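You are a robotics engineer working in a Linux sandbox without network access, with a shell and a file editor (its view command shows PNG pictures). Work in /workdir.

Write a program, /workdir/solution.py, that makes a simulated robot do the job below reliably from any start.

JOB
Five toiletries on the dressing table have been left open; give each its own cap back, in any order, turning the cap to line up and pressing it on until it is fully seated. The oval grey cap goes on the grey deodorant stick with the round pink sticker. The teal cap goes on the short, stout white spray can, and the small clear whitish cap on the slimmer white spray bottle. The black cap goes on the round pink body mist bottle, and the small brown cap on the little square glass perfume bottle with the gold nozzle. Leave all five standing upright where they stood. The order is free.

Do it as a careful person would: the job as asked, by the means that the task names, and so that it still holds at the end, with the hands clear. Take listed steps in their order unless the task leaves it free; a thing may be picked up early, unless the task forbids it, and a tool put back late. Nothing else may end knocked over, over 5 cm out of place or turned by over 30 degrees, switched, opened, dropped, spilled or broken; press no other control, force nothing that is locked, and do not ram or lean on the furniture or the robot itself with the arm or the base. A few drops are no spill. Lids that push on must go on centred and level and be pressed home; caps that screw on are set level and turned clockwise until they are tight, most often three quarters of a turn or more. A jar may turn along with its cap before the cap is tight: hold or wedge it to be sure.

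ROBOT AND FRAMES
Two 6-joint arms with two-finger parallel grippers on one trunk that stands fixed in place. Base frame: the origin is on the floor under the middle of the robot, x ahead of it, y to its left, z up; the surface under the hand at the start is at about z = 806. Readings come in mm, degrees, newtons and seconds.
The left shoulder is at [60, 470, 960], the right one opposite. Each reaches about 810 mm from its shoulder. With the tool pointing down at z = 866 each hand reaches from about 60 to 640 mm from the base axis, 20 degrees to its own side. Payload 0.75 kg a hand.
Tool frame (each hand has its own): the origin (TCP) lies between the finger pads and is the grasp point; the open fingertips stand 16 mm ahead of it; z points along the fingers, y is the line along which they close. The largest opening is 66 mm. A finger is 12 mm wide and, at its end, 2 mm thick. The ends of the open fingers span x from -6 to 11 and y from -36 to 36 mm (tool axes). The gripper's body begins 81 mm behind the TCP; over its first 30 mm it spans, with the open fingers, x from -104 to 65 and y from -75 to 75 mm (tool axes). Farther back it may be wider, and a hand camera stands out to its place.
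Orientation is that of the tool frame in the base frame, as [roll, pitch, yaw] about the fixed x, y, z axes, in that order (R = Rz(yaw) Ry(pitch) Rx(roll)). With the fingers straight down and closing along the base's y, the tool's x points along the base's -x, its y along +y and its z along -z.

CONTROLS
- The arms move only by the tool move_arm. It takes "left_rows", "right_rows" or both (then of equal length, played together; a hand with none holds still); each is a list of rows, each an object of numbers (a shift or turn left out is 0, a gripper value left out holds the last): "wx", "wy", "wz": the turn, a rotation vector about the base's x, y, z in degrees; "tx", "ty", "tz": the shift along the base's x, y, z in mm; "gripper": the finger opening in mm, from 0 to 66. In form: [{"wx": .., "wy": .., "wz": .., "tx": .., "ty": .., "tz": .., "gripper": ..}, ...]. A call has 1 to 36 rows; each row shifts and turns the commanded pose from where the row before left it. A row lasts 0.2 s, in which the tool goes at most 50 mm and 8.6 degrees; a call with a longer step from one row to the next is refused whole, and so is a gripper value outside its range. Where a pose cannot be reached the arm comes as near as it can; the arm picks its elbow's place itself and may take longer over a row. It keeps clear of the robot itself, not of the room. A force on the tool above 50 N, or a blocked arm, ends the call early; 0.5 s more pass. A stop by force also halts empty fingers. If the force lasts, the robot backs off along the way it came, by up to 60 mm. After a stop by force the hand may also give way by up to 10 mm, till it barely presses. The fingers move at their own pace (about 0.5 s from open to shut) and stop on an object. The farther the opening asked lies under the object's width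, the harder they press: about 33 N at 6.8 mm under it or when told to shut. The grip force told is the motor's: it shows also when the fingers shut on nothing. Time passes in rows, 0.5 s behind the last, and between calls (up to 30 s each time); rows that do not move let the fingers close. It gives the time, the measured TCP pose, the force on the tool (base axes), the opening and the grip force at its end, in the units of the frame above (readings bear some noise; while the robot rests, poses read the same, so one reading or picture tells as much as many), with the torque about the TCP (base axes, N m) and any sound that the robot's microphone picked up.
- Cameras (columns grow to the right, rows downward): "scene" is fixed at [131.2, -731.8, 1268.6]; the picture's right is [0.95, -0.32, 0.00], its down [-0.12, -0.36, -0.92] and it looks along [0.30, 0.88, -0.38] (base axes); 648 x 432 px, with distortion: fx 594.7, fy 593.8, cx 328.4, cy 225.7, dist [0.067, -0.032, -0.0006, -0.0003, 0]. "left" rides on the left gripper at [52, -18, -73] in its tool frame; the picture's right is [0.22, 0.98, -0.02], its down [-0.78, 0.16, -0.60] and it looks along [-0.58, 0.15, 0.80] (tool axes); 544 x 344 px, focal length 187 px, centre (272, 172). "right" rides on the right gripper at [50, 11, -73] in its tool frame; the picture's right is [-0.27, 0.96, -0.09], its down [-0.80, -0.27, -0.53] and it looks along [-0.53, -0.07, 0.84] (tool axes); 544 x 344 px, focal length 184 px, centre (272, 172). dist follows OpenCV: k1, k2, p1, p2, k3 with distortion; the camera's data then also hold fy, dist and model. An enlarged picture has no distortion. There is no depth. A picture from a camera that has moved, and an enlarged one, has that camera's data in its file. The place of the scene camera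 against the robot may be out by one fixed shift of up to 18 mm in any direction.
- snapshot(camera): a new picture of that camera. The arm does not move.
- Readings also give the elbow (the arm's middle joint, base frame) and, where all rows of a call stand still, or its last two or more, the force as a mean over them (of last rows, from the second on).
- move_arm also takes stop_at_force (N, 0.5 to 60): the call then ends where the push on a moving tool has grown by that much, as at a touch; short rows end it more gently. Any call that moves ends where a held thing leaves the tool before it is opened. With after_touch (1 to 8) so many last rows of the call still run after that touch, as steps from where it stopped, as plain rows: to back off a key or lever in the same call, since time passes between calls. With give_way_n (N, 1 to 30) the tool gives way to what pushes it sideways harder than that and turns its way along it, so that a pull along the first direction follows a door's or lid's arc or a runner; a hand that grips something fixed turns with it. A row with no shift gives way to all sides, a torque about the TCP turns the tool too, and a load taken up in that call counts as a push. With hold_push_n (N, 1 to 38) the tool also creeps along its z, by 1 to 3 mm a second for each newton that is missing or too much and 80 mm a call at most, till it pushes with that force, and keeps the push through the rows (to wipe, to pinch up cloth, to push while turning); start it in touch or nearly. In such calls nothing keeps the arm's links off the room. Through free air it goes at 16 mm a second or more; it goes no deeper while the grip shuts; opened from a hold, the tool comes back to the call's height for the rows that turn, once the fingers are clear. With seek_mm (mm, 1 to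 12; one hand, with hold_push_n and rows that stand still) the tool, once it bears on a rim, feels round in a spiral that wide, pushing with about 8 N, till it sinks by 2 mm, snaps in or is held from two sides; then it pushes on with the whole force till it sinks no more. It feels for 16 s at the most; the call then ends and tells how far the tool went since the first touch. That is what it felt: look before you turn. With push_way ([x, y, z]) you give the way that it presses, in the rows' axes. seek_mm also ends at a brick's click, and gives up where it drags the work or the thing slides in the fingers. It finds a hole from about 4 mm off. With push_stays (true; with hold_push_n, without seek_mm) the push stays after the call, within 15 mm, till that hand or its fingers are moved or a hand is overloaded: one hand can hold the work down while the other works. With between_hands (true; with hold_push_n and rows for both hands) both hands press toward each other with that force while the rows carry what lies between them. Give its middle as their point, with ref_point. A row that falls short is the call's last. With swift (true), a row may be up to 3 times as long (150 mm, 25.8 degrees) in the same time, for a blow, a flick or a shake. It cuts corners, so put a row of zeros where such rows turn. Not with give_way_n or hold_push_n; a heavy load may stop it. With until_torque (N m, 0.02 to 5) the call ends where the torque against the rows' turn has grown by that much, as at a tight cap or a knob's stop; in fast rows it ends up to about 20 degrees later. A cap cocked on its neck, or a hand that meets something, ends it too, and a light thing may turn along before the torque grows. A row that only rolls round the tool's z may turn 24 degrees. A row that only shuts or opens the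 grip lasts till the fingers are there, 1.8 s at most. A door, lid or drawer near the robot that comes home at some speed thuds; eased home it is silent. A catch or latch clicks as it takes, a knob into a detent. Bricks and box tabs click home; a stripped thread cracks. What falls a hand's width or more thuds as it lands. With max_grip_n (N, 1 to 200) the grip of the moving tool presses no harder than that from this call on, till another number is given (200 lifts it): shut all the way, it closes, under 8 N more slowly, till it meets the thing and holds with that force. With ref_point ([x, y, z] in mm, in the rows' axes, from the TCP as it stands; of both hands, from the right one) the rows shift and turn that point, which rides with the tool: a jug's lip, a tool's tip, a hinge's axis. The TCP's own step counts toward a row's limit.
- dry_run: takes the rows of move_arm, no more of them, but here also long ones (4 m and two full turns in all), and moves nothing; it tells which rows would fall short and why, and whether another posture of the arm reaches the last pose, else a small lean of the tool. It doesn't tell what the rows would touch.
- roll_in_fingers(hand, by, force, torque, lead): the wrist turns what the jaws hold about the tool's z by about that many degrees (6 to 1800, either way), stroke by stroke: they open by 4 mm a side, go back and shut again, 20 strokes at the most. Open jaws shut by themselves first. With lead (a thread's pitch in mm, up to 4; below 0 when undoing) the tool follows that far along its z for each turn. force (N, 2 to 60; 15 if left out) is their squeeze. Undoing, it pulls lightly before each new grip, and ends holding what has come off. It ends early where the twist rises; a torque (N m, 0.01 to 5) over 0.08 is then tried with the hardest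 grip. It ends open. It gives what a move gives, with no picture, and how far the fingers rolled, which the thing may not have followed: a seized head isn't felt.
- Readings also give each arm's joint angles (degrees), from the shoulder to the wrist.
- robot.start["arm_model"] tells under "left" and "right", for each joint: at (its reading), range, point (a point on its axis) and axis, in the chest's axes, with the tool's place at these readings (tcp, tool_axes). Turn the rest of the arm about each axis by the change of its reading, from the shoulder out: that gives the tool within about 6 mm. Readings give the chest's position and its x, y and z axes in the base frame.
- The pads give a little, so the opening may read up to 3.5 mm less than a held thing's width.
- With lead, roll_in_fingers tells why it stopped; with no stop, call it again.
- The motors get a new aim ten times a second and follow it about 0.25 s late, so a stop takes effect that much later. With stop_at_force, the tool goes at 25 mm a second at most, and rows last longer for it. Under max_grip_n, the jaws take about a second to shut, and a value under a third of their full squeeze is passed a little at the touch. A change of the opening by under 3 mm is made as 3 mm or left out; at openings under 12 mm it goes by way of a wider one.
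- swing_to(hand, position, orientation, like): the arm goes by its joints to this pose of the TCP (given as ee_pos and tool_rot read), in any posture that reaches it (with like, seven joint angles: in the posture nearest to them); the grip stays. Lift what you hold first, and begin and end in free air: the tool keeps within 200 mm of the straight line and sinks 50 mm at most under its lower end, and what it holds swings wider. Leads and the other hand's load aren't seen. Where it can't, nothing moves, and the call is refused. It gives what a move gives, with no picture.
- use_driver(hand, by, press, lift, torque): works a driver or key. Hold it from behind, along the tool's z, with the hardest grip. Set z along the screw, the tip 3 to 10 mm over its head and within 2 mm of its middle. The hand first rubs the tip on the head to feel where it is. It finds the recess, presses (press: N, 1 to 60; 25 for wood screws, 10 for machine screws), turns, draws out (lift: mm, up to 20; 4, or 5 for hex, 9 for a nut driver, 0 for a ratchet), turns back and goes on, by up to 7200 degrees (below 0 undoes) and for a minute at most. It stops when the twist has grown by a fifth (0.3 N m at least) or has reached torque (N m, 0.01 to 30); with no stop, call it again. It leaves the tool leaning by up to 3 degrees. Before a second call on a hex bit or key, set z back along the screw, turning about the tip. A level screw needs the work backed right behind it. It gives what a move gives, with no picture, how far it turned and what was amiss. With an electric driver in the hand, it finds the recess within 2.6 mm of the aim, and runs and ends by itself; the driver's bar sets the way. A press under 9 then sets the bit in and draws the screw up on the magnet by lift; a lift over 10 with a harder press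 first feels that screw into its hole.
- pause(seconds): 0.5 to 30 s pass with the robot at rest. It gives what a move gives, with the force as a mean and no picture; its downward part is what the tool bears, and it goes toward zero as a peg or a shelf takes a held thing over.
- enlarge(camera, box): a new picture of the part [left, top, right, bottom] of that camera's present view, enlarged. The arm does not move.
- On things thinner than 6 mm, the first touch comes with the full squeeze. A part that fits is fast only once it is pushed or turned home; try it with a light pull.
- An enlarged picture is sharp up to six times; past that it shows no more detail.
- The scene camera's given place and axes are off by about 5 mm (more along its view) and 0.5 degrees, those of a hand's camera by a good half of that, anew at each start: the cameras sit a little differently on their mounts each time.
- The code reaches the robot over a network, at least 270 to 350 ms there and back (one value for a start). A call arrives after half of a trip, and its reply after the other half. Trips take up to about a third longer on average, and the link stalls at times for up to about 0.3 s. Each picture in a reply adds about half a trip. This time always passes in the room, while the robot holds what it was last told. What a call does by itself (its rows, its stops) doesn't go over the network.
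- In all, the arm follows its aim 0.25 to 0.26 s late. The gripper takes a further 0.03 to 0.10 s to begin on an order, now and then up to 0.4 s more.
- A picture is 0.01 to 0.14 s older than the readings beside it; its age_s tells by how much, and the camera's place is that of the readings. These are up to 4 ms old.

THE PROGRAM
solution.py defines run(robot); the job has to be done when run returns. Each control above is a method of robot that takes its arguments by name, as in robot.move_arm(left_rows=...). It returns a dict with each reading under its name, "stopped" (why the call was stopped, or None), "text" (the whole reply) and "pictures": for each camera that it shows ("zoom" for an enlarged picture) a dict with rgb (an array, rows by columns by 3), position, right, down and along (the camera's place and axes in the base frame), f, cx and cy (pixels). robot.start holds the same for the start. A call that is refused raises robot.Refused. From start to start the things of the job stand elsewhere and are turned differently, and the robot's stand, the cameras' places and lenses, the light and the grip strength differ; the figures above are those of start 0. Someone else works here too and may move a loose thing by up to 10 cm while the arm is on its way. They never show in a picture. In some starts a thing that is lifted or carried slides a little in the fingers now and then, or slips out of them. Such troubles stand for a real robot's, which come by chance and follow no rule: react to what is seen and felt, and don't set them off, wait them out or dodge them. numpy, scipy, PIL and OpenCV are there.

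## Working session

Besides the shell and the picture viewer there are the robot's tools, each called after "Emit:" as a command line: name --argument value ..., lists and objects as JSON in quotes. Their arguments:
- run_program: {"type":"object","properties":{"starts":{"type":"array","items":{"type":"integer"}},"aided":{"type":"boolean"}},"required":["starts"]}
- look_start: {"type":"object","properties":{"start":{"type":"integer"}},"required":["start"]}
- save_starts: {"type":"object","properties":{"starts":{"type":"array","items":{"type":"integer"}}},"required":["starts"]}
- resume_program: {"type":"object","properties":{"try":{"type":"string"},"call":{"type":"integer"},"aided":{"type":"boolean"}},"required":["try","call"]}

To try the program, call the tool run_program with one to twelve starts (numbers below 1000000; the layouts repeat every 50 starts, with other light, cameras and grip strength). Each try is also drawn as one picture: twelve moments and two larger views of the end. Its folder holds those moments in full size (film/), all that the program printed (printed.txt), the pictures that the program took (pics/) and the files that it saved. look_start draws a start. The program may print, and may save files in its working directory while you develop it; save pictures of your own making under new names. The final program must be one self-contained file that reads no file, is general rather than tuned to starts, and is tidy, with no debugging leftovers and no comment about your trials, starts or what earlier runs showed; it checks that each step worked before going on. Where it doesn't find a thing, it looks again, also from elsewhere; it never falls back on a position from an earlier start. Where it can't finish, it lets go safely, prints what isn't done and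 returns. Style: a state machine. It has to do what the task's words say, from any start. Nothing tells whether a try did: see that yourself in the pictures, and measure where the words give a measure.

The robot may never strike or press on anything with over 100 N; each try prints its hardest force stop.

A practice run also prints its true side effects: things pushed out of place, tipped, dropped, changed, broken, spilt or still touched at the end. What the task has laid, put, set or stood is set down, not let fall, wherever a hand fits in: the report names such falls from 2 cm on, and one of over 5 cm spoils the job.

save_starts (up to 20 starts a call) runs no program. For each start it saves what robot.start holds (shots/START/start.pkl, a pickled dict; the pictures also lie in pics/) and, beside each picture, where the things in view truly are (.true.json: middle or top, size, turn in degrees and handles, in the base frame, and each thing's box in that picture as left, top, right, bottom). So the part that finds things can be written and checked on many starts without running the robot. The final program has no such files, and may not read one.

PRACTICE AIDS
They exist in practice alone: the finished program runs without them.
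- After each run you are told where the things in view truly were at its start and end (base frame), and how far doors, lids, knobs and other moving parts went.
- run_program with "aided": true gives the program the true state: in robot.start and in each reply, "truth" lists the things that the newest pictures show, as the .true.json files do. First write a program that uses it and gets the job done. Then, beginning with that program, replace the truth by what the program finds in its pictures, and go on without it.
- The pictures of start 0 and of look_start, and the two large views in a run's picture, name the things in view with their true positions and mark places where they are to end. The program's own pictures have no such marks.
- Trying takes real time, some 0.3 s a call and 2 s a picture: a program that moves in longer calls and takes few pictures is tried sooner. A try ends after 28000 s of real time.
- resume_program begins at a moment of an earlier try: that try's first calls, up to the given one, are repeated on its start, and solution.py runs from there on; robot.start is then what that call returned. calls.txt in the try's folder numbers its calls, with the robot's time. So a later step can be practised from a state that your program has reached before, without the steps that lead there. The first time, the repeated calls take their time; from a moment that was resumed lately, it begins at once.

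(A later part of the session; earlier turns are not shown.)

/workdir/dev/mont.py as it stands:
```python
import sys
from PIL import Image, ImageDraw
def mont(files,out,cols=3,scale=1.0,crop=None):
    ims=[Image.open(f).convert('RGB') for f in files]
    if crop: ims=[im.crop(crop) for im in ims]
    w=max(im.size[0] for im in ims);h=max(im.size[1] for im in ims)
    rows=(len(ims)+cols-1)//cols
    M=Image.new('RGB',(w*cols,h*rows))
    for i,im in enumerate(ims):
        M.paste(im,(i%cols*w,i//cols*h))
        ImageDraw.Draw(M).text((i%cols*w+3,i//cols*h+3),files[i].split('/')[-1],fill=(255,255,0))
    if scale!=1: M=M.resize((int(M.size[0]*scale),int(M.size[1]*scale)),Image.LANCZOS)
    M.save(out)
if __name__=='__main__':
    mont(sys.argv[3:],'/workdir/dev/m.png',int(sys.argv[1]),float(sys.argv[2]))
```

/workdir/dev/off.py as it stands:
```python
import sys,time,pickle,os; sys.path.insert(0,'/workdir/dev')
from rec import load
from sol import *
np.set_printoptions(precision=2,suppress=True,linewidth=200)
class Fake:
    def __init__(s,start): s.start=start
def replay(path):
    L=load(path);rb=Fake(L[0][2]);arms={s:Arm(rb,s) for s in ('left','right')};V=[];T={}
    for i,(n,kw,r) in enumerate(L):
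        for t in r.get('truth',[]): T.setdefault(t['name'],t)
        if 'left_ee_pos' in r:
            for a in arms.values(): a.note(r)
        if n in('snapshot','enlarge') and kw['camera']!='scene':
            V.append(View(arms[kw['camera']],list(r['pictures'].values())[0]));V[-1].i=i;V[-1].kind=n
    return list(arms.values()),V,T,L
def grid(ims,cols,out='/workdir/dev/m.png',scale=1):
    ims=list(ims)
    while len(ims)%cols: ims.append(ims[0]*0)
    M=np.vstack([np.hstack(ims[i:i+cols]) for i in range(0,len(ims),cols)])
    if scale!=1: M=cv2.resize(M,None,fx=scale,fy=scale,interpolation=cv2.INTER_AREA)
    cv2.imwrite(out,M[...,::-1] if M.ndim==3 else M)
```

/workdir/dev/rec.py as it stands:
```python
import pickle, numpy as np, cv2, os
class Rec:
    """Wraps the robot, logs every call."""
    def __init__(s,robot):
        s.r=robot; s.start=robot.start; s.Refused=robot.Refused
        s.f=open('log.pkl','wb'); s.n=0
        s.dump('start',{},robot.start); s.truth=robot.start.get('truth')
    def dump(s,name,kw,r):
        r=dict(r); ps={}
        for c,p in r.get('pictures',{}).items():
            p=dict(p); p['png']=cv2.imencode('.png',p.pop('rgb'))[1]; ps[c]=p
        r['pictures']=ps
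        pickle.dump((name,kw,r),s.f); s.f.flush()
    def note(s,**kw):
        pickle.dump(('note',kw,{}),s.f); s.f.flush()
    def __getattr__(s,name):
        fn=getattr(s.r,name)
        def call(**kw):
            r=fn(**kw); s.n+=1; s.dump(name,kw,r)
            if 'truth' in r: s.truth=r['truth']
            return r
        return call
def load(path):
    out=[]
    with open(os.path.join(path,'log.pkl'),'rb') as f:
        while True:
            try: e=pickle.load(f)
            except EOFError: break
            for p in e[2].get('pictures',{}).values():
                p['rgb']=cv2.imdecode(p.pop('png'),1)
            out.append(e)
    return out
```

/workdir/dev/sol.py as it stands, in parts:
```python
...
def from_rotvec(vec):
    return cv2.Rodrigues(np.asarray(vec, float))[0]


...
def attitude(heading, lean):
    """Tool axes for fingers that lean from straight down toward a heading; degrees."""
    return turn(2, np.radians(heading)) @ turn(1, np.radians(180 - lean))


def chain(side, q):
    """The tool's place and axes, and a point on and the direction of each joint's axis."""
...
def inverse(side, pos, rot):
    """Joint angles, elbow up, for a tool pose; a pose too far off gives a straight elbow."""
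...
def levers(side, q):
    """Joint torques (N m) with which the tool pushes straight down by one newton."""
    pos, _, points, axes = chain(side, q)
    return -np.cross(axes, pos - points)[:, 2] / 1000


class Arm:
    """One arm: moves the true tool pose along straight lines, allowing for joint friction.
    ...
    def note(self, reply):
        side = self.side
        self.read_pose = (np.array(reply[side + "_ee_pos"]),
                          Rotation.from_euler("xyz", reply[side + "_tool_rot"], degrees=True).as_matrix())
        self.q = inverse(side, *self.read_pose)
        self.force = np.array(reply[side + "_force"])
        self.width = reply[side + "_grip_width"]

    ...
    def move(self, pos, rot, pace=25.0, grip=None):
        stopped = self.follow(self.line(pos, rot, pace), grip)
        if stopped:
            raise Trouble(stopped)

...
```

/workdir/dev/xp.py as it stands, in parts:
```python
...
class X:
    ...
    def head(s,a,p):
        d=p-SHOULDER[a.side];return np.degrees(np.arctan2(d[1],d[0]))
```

Emit:
run_program --starts '[2]' --aided true

```text
start 2: the program ran to its end; ended at 128 s after 125 calls; force stops 0; side effects: square perfume tipped; square perfume was pushed out of place; picture: runs/010_start2/film.png
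truly, at the start (base frame, mm): deodorant stick middle [470.0, 234.0, 842.0], turned -84.0 degrees; dry shampoo can middle [556.0, 12.0, 835.0], turned 13.0 degrees; small face mist middle [514.0, -170.0, 838.0], turned -74.0 degrees; pink body mist middle [398.0, -70.0, 840.0], turned -100.0 degrees; square perfume bottle middle [439.0, -228.0, 828.0], turned 73.0 degrees; dry shampoo can cap middle [352.0, 88.0, 809.0], turned -51.0 degrees; pink body mist spray button middle [398.0, -70.0, 897.0], slid to -0.0 (shut 0.0, open 4.0); deodorant stick cap middle [366.0, 170.0, 809.0], turned -80.0 degrees; small face mist cap middle [342.0, -32.0, 806.0], turned -77.0 degrees; dry shampoo can spray button middle [556.0, 12.0, 888.0], slid to -0.0 (shut 0.0, open 4.0); pink body mist cap middle [341.0, -137.0, 808.0], turned -52.0 degrees; green mousse can cap middle [634.0, 36.0, 1005.0], turned -117.0 degrees; square perfume bottle spray button middle [439.0, -228.0, 873.0], slid to -0.0 (shut 0.0, open 4.0); lilac liner brush middle [610.0, 199.0, 897.0], turned -179.0 degrees; square perfume bottle cap middle [322.0, -224.0, 806.0], turned -86.0 degrees; round perfume bottle cap middle [650.0, 171.0, 1009.0], turned -99.0 degrees
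truly, at the end (base frame, mm): deodorant stick middle [470.0, 234.0, 842.0], turned -84.0 degrees; dry shampoo can middle [556.0, 12.0, 835.0], turned 13.0 degrees; small face mist middle [514.0, -170.0, 838.0], turned -74.0 degrees; pink body mist middle [399.0, -70.0, 840.0], turned -99.0 degrees; square perfume bottle middle [403.0, -207.0, 802.0], turned 72.0 degrees; small face mist spray button middle [514.0, -170.0, 893.0], slid to -0.0 (shut 0.0, open 4.0); roll-on cap middle [587.0, -214.0, 875.0], turned -113.0 degrees; pink body mist cap middle [399.0, -70.0, 896.0], turned -62.0 degrees; pink body mist spray button middle [399.0, -70.0, 897.0], slid to -0.0 (shut 0.0, open 4.0); deodorant spray button middle [631.0, -172.0, 974.0], slid to -0.0 (shut 0.0, open 3.0); square perfume bottle spray button middle [360.0, -193.0, 802.0], slid to -0.0 (shut 0.0, open 4.0); powder jar lid middle [620.0, -314.0, 920.0], turned -105.0 degrees; roll-on deodorant middle [587.0, -214.0, 838.0], turned -113.0 degrees; powder jar middle [620.0, -314.0, 907.0], turned -105.0 degrees; dry shampoo can cap middle [352.0, 88.0, 809.0], turned -51.0 degrees; setting spray middle [595.0, -377.0, 953.0], turned -137.0 degrees
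truly, parts that move: pink body mist spray button slides from 0 (shut) to 4 (open) mm: -0 at the start, -0 to -0 on the way, -0 at the end; dry shampoo can spray button slides from 0 (shut) to 4 (open) mm: -0 at the start, -0 to -0 on the way, -0 at the end; square perfume bottle spray button slides from 0 (shut) to 4 (open) mm: -0 at the start, -0 to 4.2 on the way, -0 at the end; small face mist spray button slides from 0 (shut) to 4 (open) mm: -0 at the start, -0 to -0 on the way, -0 at the end; deodorant spray button slides from 0 (shut) to 3 (open) mm: -0 at the start, -0 to -0 on the way, -0 at the end
```

```bash
cd /workdir && cat runs/010_start2/out.txt | cut -c1-230; ls runs/010_start2/pics/*.png | xargs -n1 basename | tr '\n' ' '
```

```text
pink body mist {'name': 'pink body mist cap', 'centre': [341.0, -137.0, 808.0], 'size': [36.0, 36.0, 34.0], 'yaw': -52.0, 'tilt': 0, 'foot_top_z': [791.0, 825.0]} {'name': 'pink body mist', 'centre': [398.0, -70.0, 840.0], 'size':
   settle [-3.83 -2.34 -2.95] [-0.38  0.75  0.54] [ 0.07  0.01 -0.5  -1.43 -0.3   1.73]
   settle [-0.48  0.42 -0.73] [0.12 0.1  0.47] [ 0.09 -0.09 -0.05 -0.98  0.16  1.34]
   settle [-1.08  0.69 -1.39] [0.25 0.27 0.43] [ 0.08 -0.19 -0.08 -2.1   0.27  2.33]
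   settle [-0.07  0.93  1.84] [ 0.44 -0.13  0.35] [ 0.07  0.27 -0.12 -1.31  0.27  1.57]
clock: 13.4
left_ee_pos: [341.0, 97.4, 1028.6]
left_tool_rot: [179.3, -0.5, -180.0]
left_force: [-5.9, 7.7, -5.1]
left_mean force: [-5.91, 7.57, -5.31]
left_moment: [-0.28, -0.26, -0.01]
left_grip_width: 66.0
left_grip_force: 0.0
left_joint angles: [53.0, 22.6, 0.0, 64.7, 0.0, 93.6, 53.0]
left_elbow: [162.0, 334.1, 1213.9]
right_ee_pos: [340.6, -139.0, 815.2]
right_tool_rot: [179.0, 24.9, -131.2]
right_force: [5.2, 6.3, -1.1]
right_mean force: [5.42, 5.93, -5.06]
right_moment: [0.1, -0.17, 0.05]
right_grip_width: 31.7
right_grip_force: 18.0
right_joint angles: [49.4, 19.1, 0.0, 120.3, 2.6, 15.8, -2.1]
right_elbow: [160.9, -352.8, 1224.0]
right joints allow a turn about the tool's z of: [180.0, -170.0]
chest position: [-0.0, -0.0, 960.0]
chest axes: [[1.0, 0.0, 0.0], [0.0, 1.0, 0.0], [0.0, 0.0, 1.0]]
held [10.55  0.   21.93]
[pink  [337.0, -136.0, 808.0] t1 y-66.0]
[pink  [342.0, -136.0, 961.0] t2 y-67.0] [ 345.46 -136.59  943.54] 31.5
   settle [-0.82 -1.19 -2.68] [-0.21  0.49  0.12] [ 0.14 -0.15 -0.18 -0.47 -0.15  0.47]
   settle [1.07 0.74 0.05] [ 0.   -0.05 -0.01] [ 0.03 -0.21  0.32  0.03 -0.09  0.02]
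   settle [-1.33  1.24  1.26] [ 0.08 -0.11  0.4 ] [-0.17  0.13  0.02 -0.09 -0.02  0.28]
   settle [ 0.47 -0.67  0.96] [ 0.08 -0.11  0.1 ] [ 0.11  0.16 -0.09 -0.08  0.06  0.26]
   settle [ 0.68  0.64 -0.74] [-0.2   0.01 -0.15] [-0.06 -0.29  0.35  0.29 -0.23 -0.35]
   settle [-0.43 -0.05 -0.43] [ 0.01 -0.05 -0.2 ] [-0.09  0.04 -0.17  0.21  0.16 -0.4 ]
14 None [-1.72 -0.86 14.02] [-0.3  2.   4.8] 32.8 [pink  [398.0, -70.0, 840.0] t0 y-100.0] [pink  [393.0, -71.0, 917.0] t0 y-66.0] []
9 None [-0.65 -0.76  8.66] [2.5 0.8 7.3] 32.8 [pink  [398.0, -70.0, 840.0] t0 y-100.0] [pink  [394.0, -70.0, 914.0] t1 y-66.0] []
4 None [-0.61 -0.01  2.3 ] [-1.   0.2  4.8] 32.8 [pink  [398.0, -70.0, 840.0] t0 y-100.0] [pink  [394.0, -70.0, 907.0] t1 y-66.0] []
-1 None [ 0.31  0.52 -1.  ] [1.7 2.1 6.1] 32.8 [pink  [398.0, -70.0, 840.0] t0 y-100.0] [pink  [395.0, -69.0, 904.0] t1 y-66.0] []
-6 None [ 0.7   0.68 -5.01] [0.8 2.8 5.8] 32.8 [pink  [398.0, -70.0, 840.0] t0 y-100.0] [pink  [395.0, -69.0, 900.0] t1 y-66.0] []
-9 None [ 0.96  1.25 -7.53] [0.9 2.1 6.7] 32.8 [pink  [398.0, -70.0, 840.0] t0 y-100.0] [pink  [396.0, -69.0, 898.0] t1 y-66.0] []
-12 None [ 1.92  2.28 -7.72] [1.  2.2 8.9] 32.8 [pink  [398.0, -70.0, 840.0] t0 y-100.0] [pink  [397.0, -68.0, 897.0] t1 y-66.0] []
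-15 None [ 2.49  2.74 -8.21] [ 1.5  3.6 10. ] 32.8 [pink  [398.0, -70.0, 840.0] t0 y-100.0] [pink  [397.0, -67.0, 897.0] t1 y-66.0] []
-18 None [ 2.96  2.84 -9.5 ] [ 1.9  3.3 12.9] 32.8 [pink  [398.0, -70.0, 840.0] t0 y-100.0] [pink  [398.0, -67.0, 896.0] t1 y-65.0] []
-21 None [ 3.77  3.48 -9.69] [ 0.6  2.8 14.6] 32.8 [pink  [399.0, -70.0, 840.0] t1 y-100.0] [pink  [398.0, -66.0, 896.0] t2 y-64.0] []
-24 None [ 4.81  4.65 -9.19] [ 2.4  3.5 16. ] 32.6 [pink  [399.0, -69.0, 840.0] t2 y-100.0] [pink  [399.0, -65.0, 896.0] t2 y-64.0] []
-27 None [ 5.36  5.47 -9.68] [ 1.8  3.1 17.1] 32.6 [pink  [399.0, -69.0, 840.0] t2 y-100.0] [pink  [400.0, -65.0, 896.0] t3 y-64.0] []
-30 None [ 6.24  6.23 -9.67] [ 2.4  3.1 19.5] 32.6 [pink  [400.0, -68.0, 840.0] t3 y-100.0] [pink  [401.0, -64.0, 896.0] t3 y-64.0] []
-33 None [ 7.01  6.88 -9.56] [ 1.3  4.  20.6] 32.6 [pink  [400.0, -68.0, 840.0] t3 y-100.0] [pink  [401.0, -63.0, 897.0] t4 y-64.0] []
-36 None [ 8.    7.67 -9.74] [ 1.8  4.1 21.9] 32.6 [pink  [400.0, -67.0, 841.0] t4 y-100.0] [pink  [402.0, -63.0, 897.0] t4 y-63.0] []
-39 None [ 8.54  8.15 -9.84] [ 0.3  0.3 23.3] 32.6 [pink  [401.0, -67.0, 841.0] t4 y-99.0] [pink  [403.0, -62.0, 897.0] t4 y-63.0] []
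-42 None [  9.59   9.27 -10.13] [ 0.2  1.  24.8] 32.6 [pink  [401.0, -67.0, 841.0] t5 y-99.0] [pink  [404.0, -61.0, 897.0] t5 y-63.0] []
-45 None [ 10.22  10.3  -11.62] [ 0.2  0.8 24. ] 32.8 [pink  [402.0, -66.0, 841.0] t5 y-99.0] [pink  [404.0, -60.0, 897.0] t6 y-63.0] []
-48 None [ 10.67  10.57 -13.91] [ 1.5  3.1 25.5] 32.8 [pink  [402.0, -66.0, 841.0] t5 y-99.0] [pink  [404.0, -60.0, 897.0] t6 y-63.0] []
relax [ 0.17  0.47 -0.85] [-5.1 -4.6 -1.9]
open [-0.03  0.76 -0.76] [-1.8 -1.7 -0.5]
[pink  [399.0, -70.0, 840.0] t0 y-99.0] [pink  [399.0, -70.0, 896.0] t0 y-62.0]
square perfume bottle {'name': 'square perfume bottle cap', 'centre': [322.0, -224.0, 806.0], 'size': [21.0, 21.0, 30.0], 'yaw': -86.0, 'tilt': 0, 'foot_top_z': [791.0, 821.0]} {'name': 'square perfume bottle', 'centre': [439.0, -
   settle [-6.89  0.04 -1.49] [-0.28  0.78  0.83] [-0.52  0.32 -0.55 -1.43 -0.53  1.5 ]
   settle [-0.02  0.36 -0.3 ] [0.19 0.27 0.54] [ 0.32 -0.1   0.08 -2.24 -0.07  2.79]
   settle [-4.59  2.47 -0.6 ] [0.16 0.54 1.06] [-0.39  0.05 -0.16 -4.98 -0.21  5.34]
   settle [-1.13  2.72  0.01] [0.65 0.03 0.68] [-0.04 -0.09 -0.07 -5.39  0.54  5.7 ]
   settle [-0.61  2.38  0.1 ] [0.7  0.09 0.81] [ 0.18 -0.09 -0.03 -7.04  0.47  7.63]
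   settle [-2.76  0.64 -1.21] [0.09 0.74 0.6 ] [ 0.07 -0.1  -0.02 -5.39 -0.41  5.7 ]
   settle [-2.1   2.46 -0.51] [0.43 0.25 1.17] [ 0.   -0.11 -0.05 -6.73  0.21  7.52]
   settle [-2.58  2.55 -0.61] [0.29 0.53 1.  ] [-0.07 -0.13  0.09 -6.24 -0.21  6.78]
clock: 86.1
left_ee_pos: [341.0, 97.3, 1028.7]
left_tool_rot: [179.3, -0.5, -180.0]
left_force: [-5.7, 7.4, -5.4]
left_mean force: [-5.29, 7.12, -5.03]
left_moment: [-0.32, -0.25, -0.02]
left_grip_width: 66.0
left_grip_force: 0.1
left_joint angles: [53.0, 22.6, 0.0, 64.7, 0.0, 93.6, 53.0]
left_elbow: [162.0, 334.1, 1213.9]
right_ee_pos: [320.0, -228.3, 811.1]
right_tool_rot: [179.1, 24.3, -137.3]
right_force: [-0.5, 1.6, -0.7]
right_mean force: [2.86, 2.76, 1.09]
right_moment: [-0.02, -0.19, 0.07]
right_grip_width: 20.0
right_grip_force: 18.0
right_joint angles: [42.3, 9.9, 0.0, 137.3, 7.4, 8.6, -7.7]
right_elbow: [141.9, -395.9, 1245.1]
right joints allow a turn about the tool's z of: [190.0, -170.0]
chest position: [-0.0, -0.0, 960.0]
chest axes: [[1.0, 0.0, 0.0], [0.0, 1.0, 0.0], [0.0, 0.0, 1.0]]
held [ 6.3   0.   19.54]
[squar [320.0, -222.0, 806.0] t0 y-85.0]
[squar [327.0, -219.0, 968.0] t2 y-85.0] [ 329.29 -220.24  953.79] 20.0
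   settle [-3.13 -0.67 -2.24] [-0.27  0.6  -0.02] [-0.13  0.02 -0.32 -0.04 -0.35 -0.15]
   settle [-0.15  0.25 -0.24] [0.05 0.1  0.08] [ 0.02 -0.05  0.03 -0.23 -0.04  0.24]
14 None [-0.09 -1.01 13.75] [2.3 2.9 6.3] 20.0 [squar [439.0, -228.0, 828.0] t0 y73.0] [squar [437.0, -228.0, 892.0] t1 y-96.0] []
9 None [ 0.81 -0.04 12.08] [ 2.9 -0.1  9.6] 20.0 [squar [440.0, -228.0, 828.0] t1 y73.0] [squar [438.0, -227.0, 891.0] t1 y-96.0] []
4 None [ 1.45  1.99 10.18] [ 1.8  1.4 13.5] 20.0 [squar [440.0, -227.0, 828.0] t2 y74.0] [squar [438.0, -225.0, 889.0] t2 y-95.0] ['heard: click']
-1 None [ 0.32 -0.01 -0.88] [-1.  -0.8 11.7] 18.9 [squar [440.0, -227.0, 828.0] t0 y74.0] [squar [435.0, -228.0, 888.0] t6 y-80.0] []
-6 None [ 1.23 -0.07 -4.39] [ 3.7  0.2 14.3] 18.7 [squar [440.0, -227.0, 828.0] t0 y74.0] [squar [433.0, -228.0, 886.0] t17 y-82.0] []
-9 None [ 0.86 -0.19 -9.62] [ 2.8  0.2 13.8] 16.1 [squar [440.0, -227.0, 828.0] t0 y74.0] [squar [430.0, -230.0, 888.0] t31 y-81.0] []
-12 None [ 1.43  0.2  -9.6 ] [ 3.2 -0.3 17.1] 16.1 [squar [440.0, -227.0, 828.0] t0 y74.0] [squar [431.0, -230.0, 888.0] t32 y-81.0] []
-15 None [ 2.1   0.84 -9.48] [ 2.1  0.1 19.6] 16.1 [squar [441.0, -226.0, 828.0] t0 y74.0] [squar [431.0, -229.0, 888.0] t32 y-81.0] []
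-18 None [ 2.97  1.43 -9.56] [-1.4 -1.9 21.9] 16.1 [squar [442.0, -225.0, 828.0] t1 y74.0] [squar [432.0, -229.0, 888.0] t32 y-81.0] []
-21 None [ 4.09  2.07 -9.52] [ 0.7 -2.5 24.1] 16.1 [squar [443.0, -225.0, 828.0] t1 y74.0] [squar [433.0, -228.0, 887.0] t33 y-81.0] []
-24 None [ 4.78  2.69 -9.59] [-2.3 -2.9 25.9] 16.1 [squar [443.0, -224.0, 828.0] t1 y74.0] [squar [433.0, -228.0, 887.0] t33 y-81.0] []
-27 None [ 5.67  3.4  -9.26] [-3.1 -3.8 28.4] 16.1 [squar [444.0, -223.0, 828.0] t1 y74.0] [squar [434.0, -227.0, 887.0] t34 y-81.0] []
-30 None [ 6.68  4.15 -9.53] [-5.1 -4.  31.1] 16.1 [squar [445.0, -222.0, 828.0] t1 y74.0] [squar [435.0, -227.0, 887.0] t34 y-81.0] []
-33 None [ 7.89  5.1  -9.39] [-5.1 -4.  34.8] 16.1 [squar [446.0, -221.0, 828.0] t1 y74.0] [squar [436.0, -226.0, 887.0] t35 y-81.0] []
relax [0.48 0.9  0.39] [-0.6 -0.5  5.3]
open [0.48 1.4  1.3 ] [-2.4  0.5  0. ]
[squar [403.0, -207.0, 802.0] t90 y72.0] [squar [436.0, -226.0, 887.0] t35 y-81.0?]
000_left.png 000_right.png 000_scene.png 002_right.png 006_right.png 010_zoom.png 012_zoom.png 014_zoom.png 017_right.png 025_zoom.png 027_zoom.png 029_zoom.png 031_zoom.png 034_zoom.png 036_zoom.png 038_zoom.png 040_zoom.png 043_zoom.png 045_zoom.png 047_zoom.png 050_zoom.png 052_zoom.png 054_zoom.png 056_zoom.png 059_zoom.png 061_zoom.png 063_zoom.png 066_zoom.png 068_zoom.png 070_zoom.png 071_zoom.png 075_zoom.png 077_right.png 079_zoom.png 081_right.png 085_right.png 094_zoom.png 097_zoom.png 100_zoom.png 102_right.png 106_zoom.png 107_zoom.png 109_zoom.png 111_zoom.png 114_zoom.png 116_zoom.png 118_zoom.png 121_zoom.png 123_zoom.png 125_zoom.png 128_zoom.png 130_zoom.png 132_zoom.png 134_zoom.png 137_zoom.png 139_zoom.png 140_zoom.png 143_zoom.png 146_right.png 147_zoom.png 
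```

```bash
cd /workdir && P=runs/010_start2/pics; python3 dev/mont.py 4 0.8 $P/006_right.png $P/010_zoom.png $P/012_zoom.png $P/014_zoom.png $P/017_right.png $P/025_zoom.png $P/027_zoom.png $P/075_zoom.png $P/094_zoom.png $P/097_zoom.png $P/106_zoom.png $P/107_zoom.png $P/111_zoom.png $P/114_zoom.png $P/118_zoom.png $P/140_zoom.png; python3 - <<'E'
import sys; sys.path.insert(0,'/workdir/dev')
from off import *
L=load('runs/010_start2')
for i,(n,kw,r) in enumerate(L):
    if 'heard' in r.get('text',''): print(i,n,r.keys(),r.get('heard'))
E
```

```text
95 move_arm dict_keys(['stopped', 'text', 'clock', 'left_ee_pos', 'left_tool_rot', 'left_force', 'left_moment', 'left_grip_width', 'left_grip_force', 'left_joint angles', 'left_elbow', 'right_ee_pos', 'right_tool_rot', 'right_force', 'right_moment', 'right_grip_width', 'right_grip_force', 'right_joint angles', 'right_elbow', "right joints allow a turn about the tool's z of", 'chest position', 'chest axes', 'heard', 'truth', 'pictures']) click
121 move_arm dict_keys(['stopped', 'text', 'clock', 'left_ee_pos', 'left_tool_rot', 'left_force', 'left_mean force', 'left_moment', 'left_grip_width', 'left_grip_force', 'left_joint angles', 'left_elbow', 'right_ee_pos', 'right_tool_rot', 'right_force', 'right_mean force', 'right_moment', 'right_grip_width', 'right_grip_force', 'right_joint angles', 'right_elbow', "right joints allow a turn about the tool's z of", 'chest position', 'chest axes', 'heard', 'truth', 'pictures']) thud
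```

View /workdir/dev/m.png

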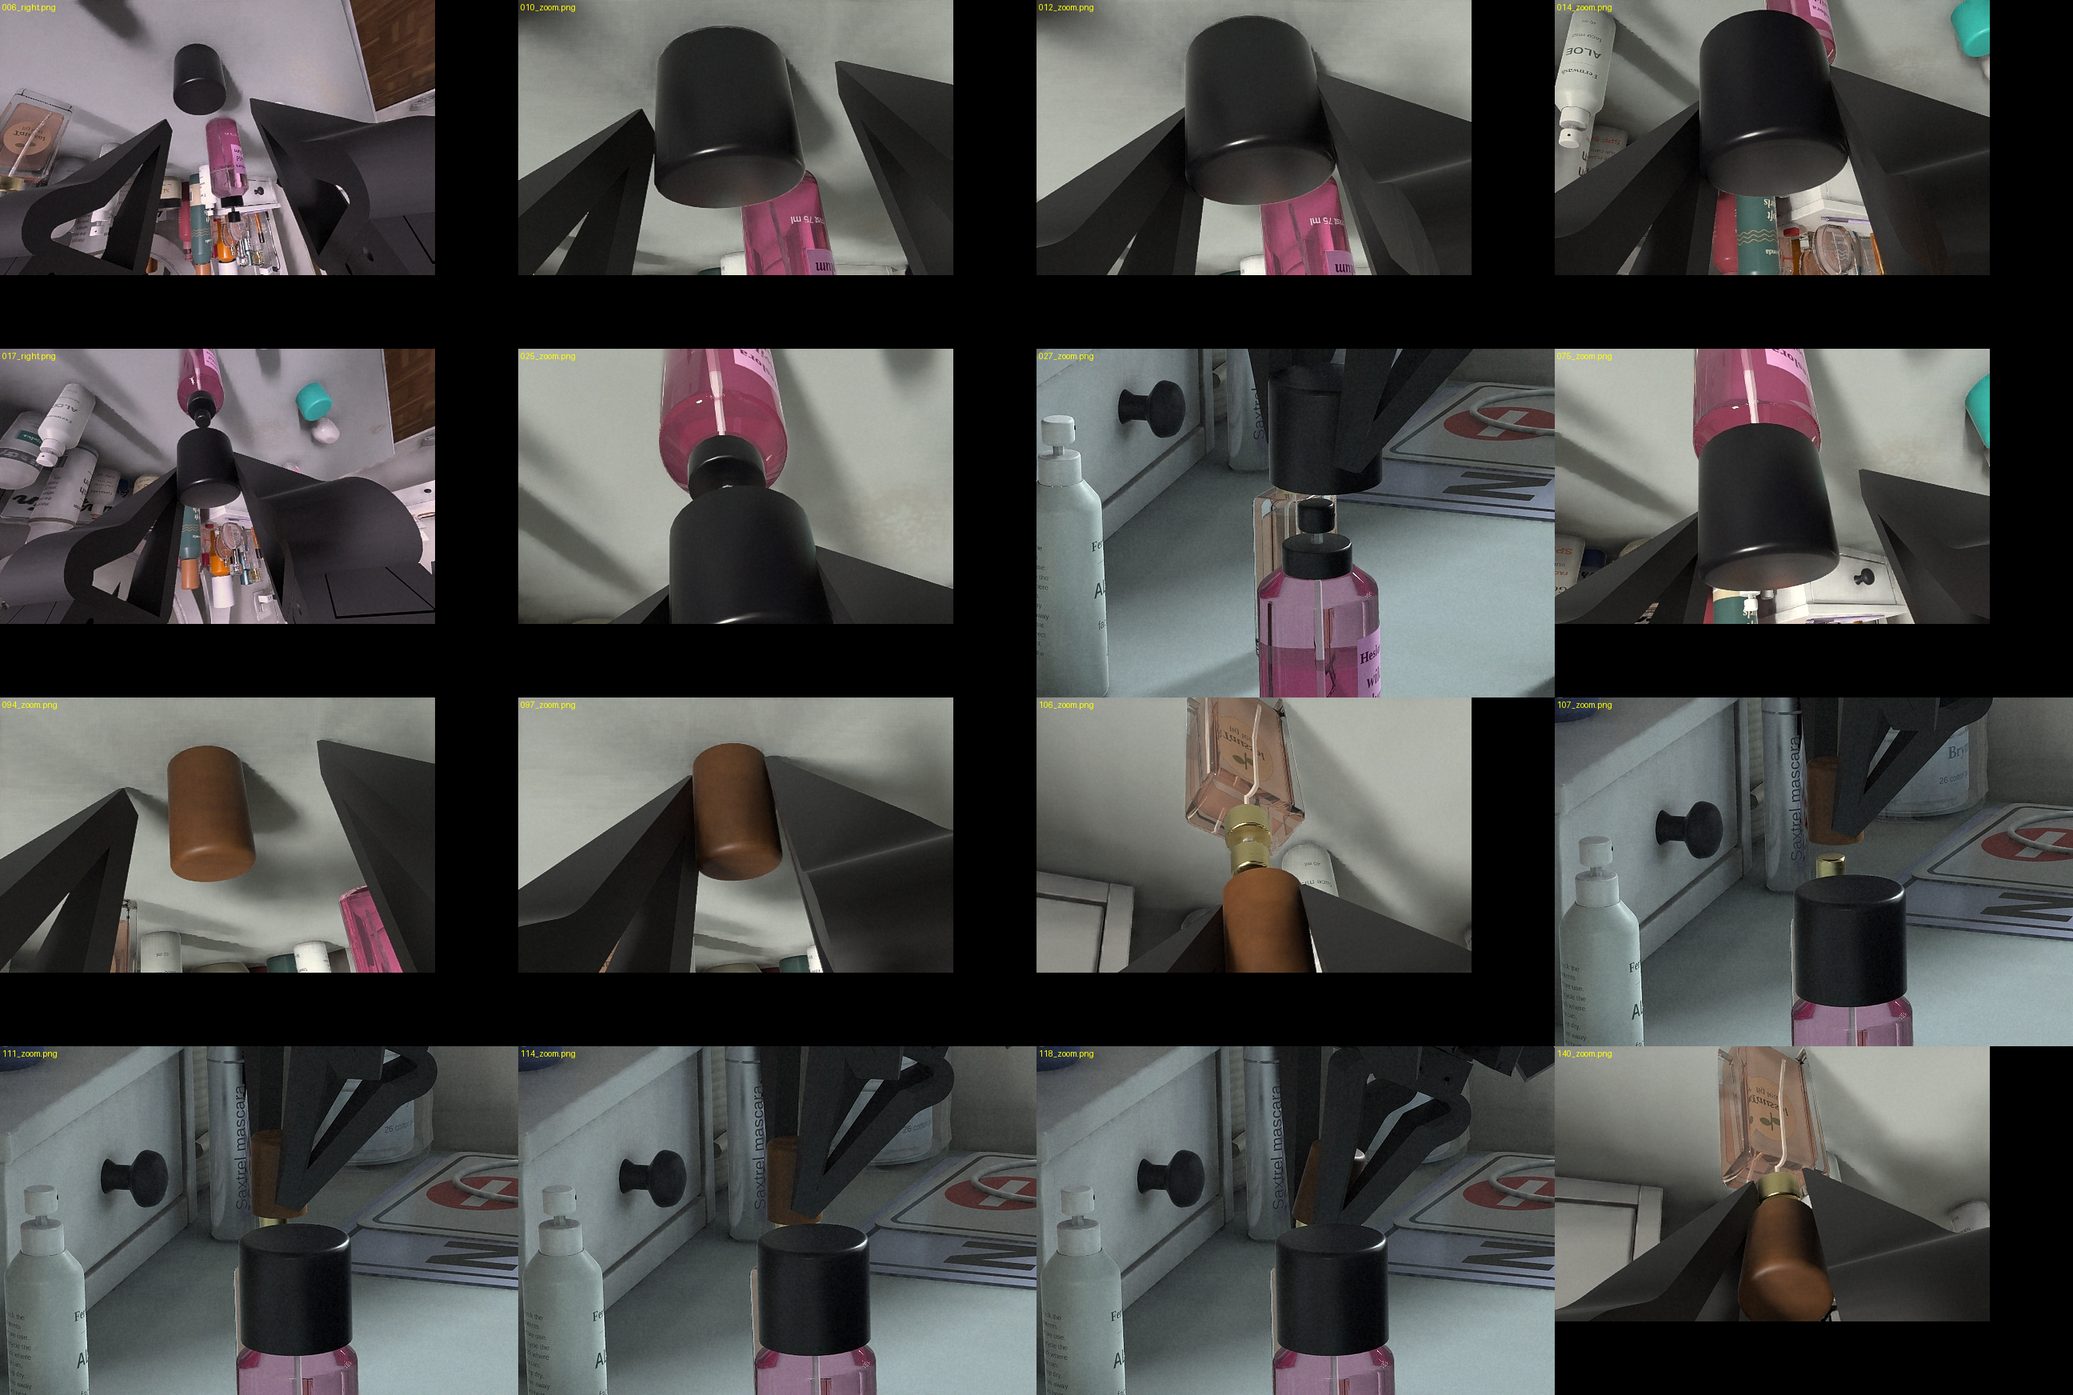

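```bash
cd /workdir
cat > dev/stiff4.py <<'E'
from off import *
def trace(path,side):
    L=load(path);a=Arm(Fake(L[0][2]),side);pos,rot=a.read_pose;out=[]
    for i,(n,kw,r) in enumerate(L):
        if n=='move_arm' and side+'_rows' in kw:
            for row in kw[side+'_rows']:
                pos=pos+[row.get(k,0) for k in ('tx','ty','tz')];rot=from_rotvec(np.radians([row.get(k,0) for k in ('wx','wy','wz')]))@rot
            a.note(r);p,_,pts,ax=chain(side,a.q)
            tau=-(np.cross(ax,p-pts)@a.force/1000+ax@np.array(r[side+'_moment']))
            out.append((i,np.degrees(inverse(side,pos,rot)-a.q),tau,np.degrees(a.q),a.force,levers(side,a.q)))
            if r['stopped']: pos,rot=a.read_pose
    return out
if __name__=='__main__':
    for i,d,tau,q,f,lv in trace(sys.argv[1],sys.argv[2]):
        if int(sys.argv[3])<=i<=int(sys.argv[4]): print(i,d,tau,q[[1,2,4]],lv[[1,2,4]])
E
python3 dev/stiff4.py runs/010_start2 right 14 64
```

```text
15 [ 0.37  0.82 -0.33 -1.65 -0.51  1.39] [-0.16  2.31  2.24 -0.02  0.51  0.01] [20.03 91.05 44.74] [0.52 0.36 0.08]
16 [ 0.71  0.64 -0.88 -1.77 -0.57  1.61] [ 0.36 -0.67 -4.64  0.07 -3.   -0.02] [20.09 90.55 44.67] [0.52 0.36 0.08]
17 [ 0.53 -1.49 -0.02 -1.87 -0.57  1.89] [-0.06  0.07  5.08  0.02  3.07  0.02] [19.75 90.85 44.6 ] [0.52 0.36 0.08]
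18 [ 0.33 -1.36 -0.12 -1.93 -0.5   2.09] [-0.13 -1.68  1.56 -0.14  1.56 -0.06] [19.72 90.96 44.52] [0.52 0.36 0.08]
19 [ 0.59  0.62 -0.65 -1.63 -0.54  1.7 ] [ 0.44 -1.45 -4.99  0.27 -2.69  0.07] [20.17 90.51 44.81] [0.52 0.36 0.08]
20 [ 0.17 -1.58  0.01 -1.24 -0.53  1.07] [-0.38 -0.6   3.85 -0.03  2.59  0.04] [19.84 91.04 44.42] [0.52 0.36 0.08]
23 [ 0.25  0.99 -0.37 -1.77 -0.5   1.41] [-0.82  2.42  2.   -0.16  0.51  0.05] [20.16 92.05 43.2 ] [0.52 0.36 0.08]
25 [ 0.43  1.05 -0.52 -1.39 -0.45  1.19] [ 0.71  3.47  2.87  0.1   0.59 -0.03] [20.68 92.33 42.38] [0.52 0.36 0.08]
27 [ 0.12  0.73 -0.2  -1.43 -0.9   1.16] [-0.48  2.11  1.19 -0.02 -0.07  0.05] [21.47 92.26 42.07] [0.52 0.36 0.08]
29 [ 0.18  0.85 -0.45 -1.66 -0.35  1.46] [-0.02  2.88  2.57  0.03  0.57  0.01] [21.5  93.16 40.35] [0.52 0.36 0.08]
31 [ 0.21  0.91 -0.38 -1.7  -0.39  1.54] [-0.64  2.71  2.42 -0.12  0.51  0.03] [21.83 93.49 39.58] [0.52 0.36 0.08]
33 [ 0.24  0.89 -0.28 -1.9  -0.38  1.73] [-0.35  3.2   2.63 -0.06  0.54  0.02] [22.09 93.63 39.08] [0.52 0.36 0.08]
35 [ 0.23  1.03 -0.01 -1.84 -0.48  1.59] [-0.39  4.37  3.47 -0.04  0.76  0.06] [22.2  93.6  38.71] [0.52 0.36 0.09]
37 [ 0.26  1.32 -0.07 -1.88 -0.31  1.66] [-0.63  4.97  4.23 -0.18  1.04  0.  ] [22.17 93.88 38.06] [0.53 0.36 0.09]
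39 [ 0.27  1.54 -0.17 -1.82 -0.14  1.73] [-0.37  6.52  5.3  -0.09  1.33  0.02] [22.21 94.2  37.41] [0.53 0.36 0.09]
41 [ 0.27  1.8  -0.13 -1.75 -0.04  1.77] [-0.69  7.32  5.5  -0.06  1.24  0.06] [22.21 94.37 36.83] [0.53 0.36 0.09]
43 [ 0.31  2.03  0.12 -1.89 -0.11  1.84] [-0.26  8.19  6.56 -0.01  1.7   0.07] [22.24 94.34 36.43] [0.53 0.36 0.09]
45 [ 0.3   2.23  0.22 -1.9  -0.12  1.85] [-0.33  8.78  6.79 -0.02  1.73  0.05] [22.31 94.43 35.97] [0.53 0.36 0.09]
47 [ 0.33  2.49  0.3  -1.95 -0.06  1.92] [-0.11 10.11  7.81 -0.    2.06  0.05] [22.33 94.55 35.44] [0.53 0.36 0.09]
49 [ 0.37  2.78  0.35 -2.09 -0.    2.18] [-0.87 10.73  8.23 -0.14  2.19  0.07] [22.31 94.7  34.91] [0.53 0.36 0.09]
51 [ 0.41  3.06  0.32 -2.16  0.24  2.28] [-0.73 11.49  8.88 -0.06  2.44  0.12] [22.31 94.91 34.2 ] [0.53 0.36 0.1 ]
53 [ 0.43  3.3   0.47 -2.19  0.05  2.33] [-0.02 12.04  8.21  0.03  1.94  0.08] [22.35 94.94 33.93] [0.53 0.36 0.1 ]
55 [ 0.44  3.44  0.72 -2.22 -0.04  2.37] [-0.3  12.9   8.91 -0.04  2.17  0.07] [22.51 94.86 33.55] [0.53 0.36 0.1 ]
57 [ 0.42  3.53  0.79 -2.25  0.1   2.39] [-0.22 12.52  8.61 -0.03  2.13  0.06] [22.71 94.96 32.95] [0.53 0.36 0.1 ]
59 [ 0.42  3.62  0.71 -2.19  0.28  2.44] [-0.51 13.51  9.98 -0.    2.75  0.12] [22.91 95.2  32.31] [0.53 0.36 0.1 ]
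62 [ 0.52 -0.46 -0.8  -2.79 -0.37  2.99] [-0.51 -1.44 -2.84  0.04 -1.38  0.07] [23.01 95.29 31.97] [0.54 0.36 0.1 ]
63 [ 0.54 -0.47 -0.76 -3.09 -0.41  3.35] [-0.14 -0.28 -0.82  0.08 -0.33  0.06] [23.02 95.25 32.01] [0.54 0.36 0.1 ]
```

```bash
cd /workdir
cat > solution.py <<'E'
import sys; sys.path.insert(0,'/workdir/dev')
from xp import *
def run(robot):
    x=X(robot);z0=x.z0
    for side,p,lean in (('right',[380,-130,z0+250],15),('left',[330,330,z0+250],0)):
        a=x.arms[side];p=np.array(p,float);R=attitude(x.head(a,p),lean)
        for mode in range(3):
            a.move(p+[0,0,20],R);a.move(p,R,pace=8)
            x.r.note(mode=mode,side=side)
            for k in range(22):
                rows=[[{'tz':-2.},{'tz':0.}],[{'tz':-.5}]*4,[{'tz':-2.}]][mode]
                r=x.r.move_arm(**{side+'_rows':rows},**([{},{},{'stop_at_force':30}][mode]));a.note(r)
                a.aim=(a.aim[0]+[0,0,-2],a.aim[1])
            x.r.note(mode=-1,side=side)
E
```

```text
(no output)
```

Emit:
run_program --starts '[4]' --aided true

```text
start 4: the program ran to its end; ended at 196 s after 144 calls; force stops 0; side effects: none; picture: runs/011_start4/film.png
truly, at the start (base frame, mm): deodorant stick middle [364.0, 179.0, 772.0], turned -111.0 degrees; dry shampoo can middle [474.0, 179.0, 767.0], turned 18.0 degrees; small face mist middle [460.0, -55.0, 770.0], turned -70.0 degrees; pink body mist middle [410.0, -130.0, 772.0], turned -143.0 degrees; square perfume bottle middle [472.0, -255.0, 760.0], turned 92.0 degrees; pink body mist spray button middle [410.0, -130.0, 826.0], slid to -0.0 (shut 0.0, open 4.0); small face mist spray button middle [460.0, -55.0, 823.0], slid to -0.0 (shut 0.0, open 4.0); setting spray cap middle [551.0,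 -243.0, 924.0], turned -133.0 degrees; square perfume bottle cap middle [293.0, -117.0, 740.0], turned -99.0 degrees; square perfume bottle spray button middle [472.0, -255.0, 802.0], slid to -0.0 (shut 0.0, open 4.0); pink body mist cap middle [305.0, -38.0, 742.0], turned -126.0 degrees; setting spray middle [551.0, -243.0, 869.0], turned -133.0 degrees; powder jar lid middle [569.0, -180.0, 846.0], turned -73.0 degrees; roll-on cap middle [534.0, -80.0, 807.0], turned -146.0 degrees; green mousse can cap middle [564.0, 142.0, 927.0], turned -135.0 degrees; deodorant spray button middle [586.0, -62.0, 898.0], slid to -0.0 (shut 0.0, open 3.0)
truly, at the end (base frame, mm): deodorant stick middle [364.0, 179.0, 772.0], turned -111.0 degrees; dry shampoo can middle [474.0, 179.0, 767.0], turned 18.0 degrees; small face mist middle [460.0, -55.0, 770.0], turned -70.0 degrees; pink body mist middle [410.0, -130.0, 772.0], turned -143.0 degrees; square perfume bottle middle [472.0, -255.0, 760.0], turned 92.0 degrees; pink body mist spray button middle [410.0, -130.0, 826.0], slid to -0.0 (shut 0.0, open 4.0); small face mist spray button middle [460.0, -55.0, 823.0], slid to -0.0 (shut 0.0, open 4.0); deodorant stick cap middle [311.0, 260.0, 742.0], turned -91.0 degrees; square perfume bottle spray button middle [472.0, -255.0, 802.0], slid to -0.0 (shut 0.0, open 4.0); setting spray cap middle [551.0, -243.0, 924.0], turned -133.0 degrees; roll-on cap middle [534.0, -80.0, 807.0], turned -146.0 degrees; square perfume bottle cap middle [293.0, -117.0, 740.0], turned -99.0 degrees; powder jar lid middle [569.0, -180.0, 846.0], turned -73.0 degrees; setting spray middle [551.0, -243.0, 869.0], turned -133.0 degrees; powder jar middle [569.0, -180.0, 833.0], turned -73.0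 degrees; deodorant spray button middle [586.0, -62.0, 898.0], slid to -0.0 (shut 0.0, open 3.0)
truly, parts that move: pink body mist spray button slides from 0 (shut) to 4 (open) mm: -0 at the start, -0 to -0 on the way, -0 at the end; small face mist spray button slides from 0 (shut) to 4 (open) mm: -0 at the start, -0 to -0 on the way, -0 at the end; square perfume bottle spray button slides from 0 (shut) to 4 (open) mm: -0 at the start, -0 to -0 on the way, -0 at the end; deodorant spray button slides from 0 (shut) to 3 (open) mm: -0 at the start, -0 to -0 on the way, -0 at the end
```

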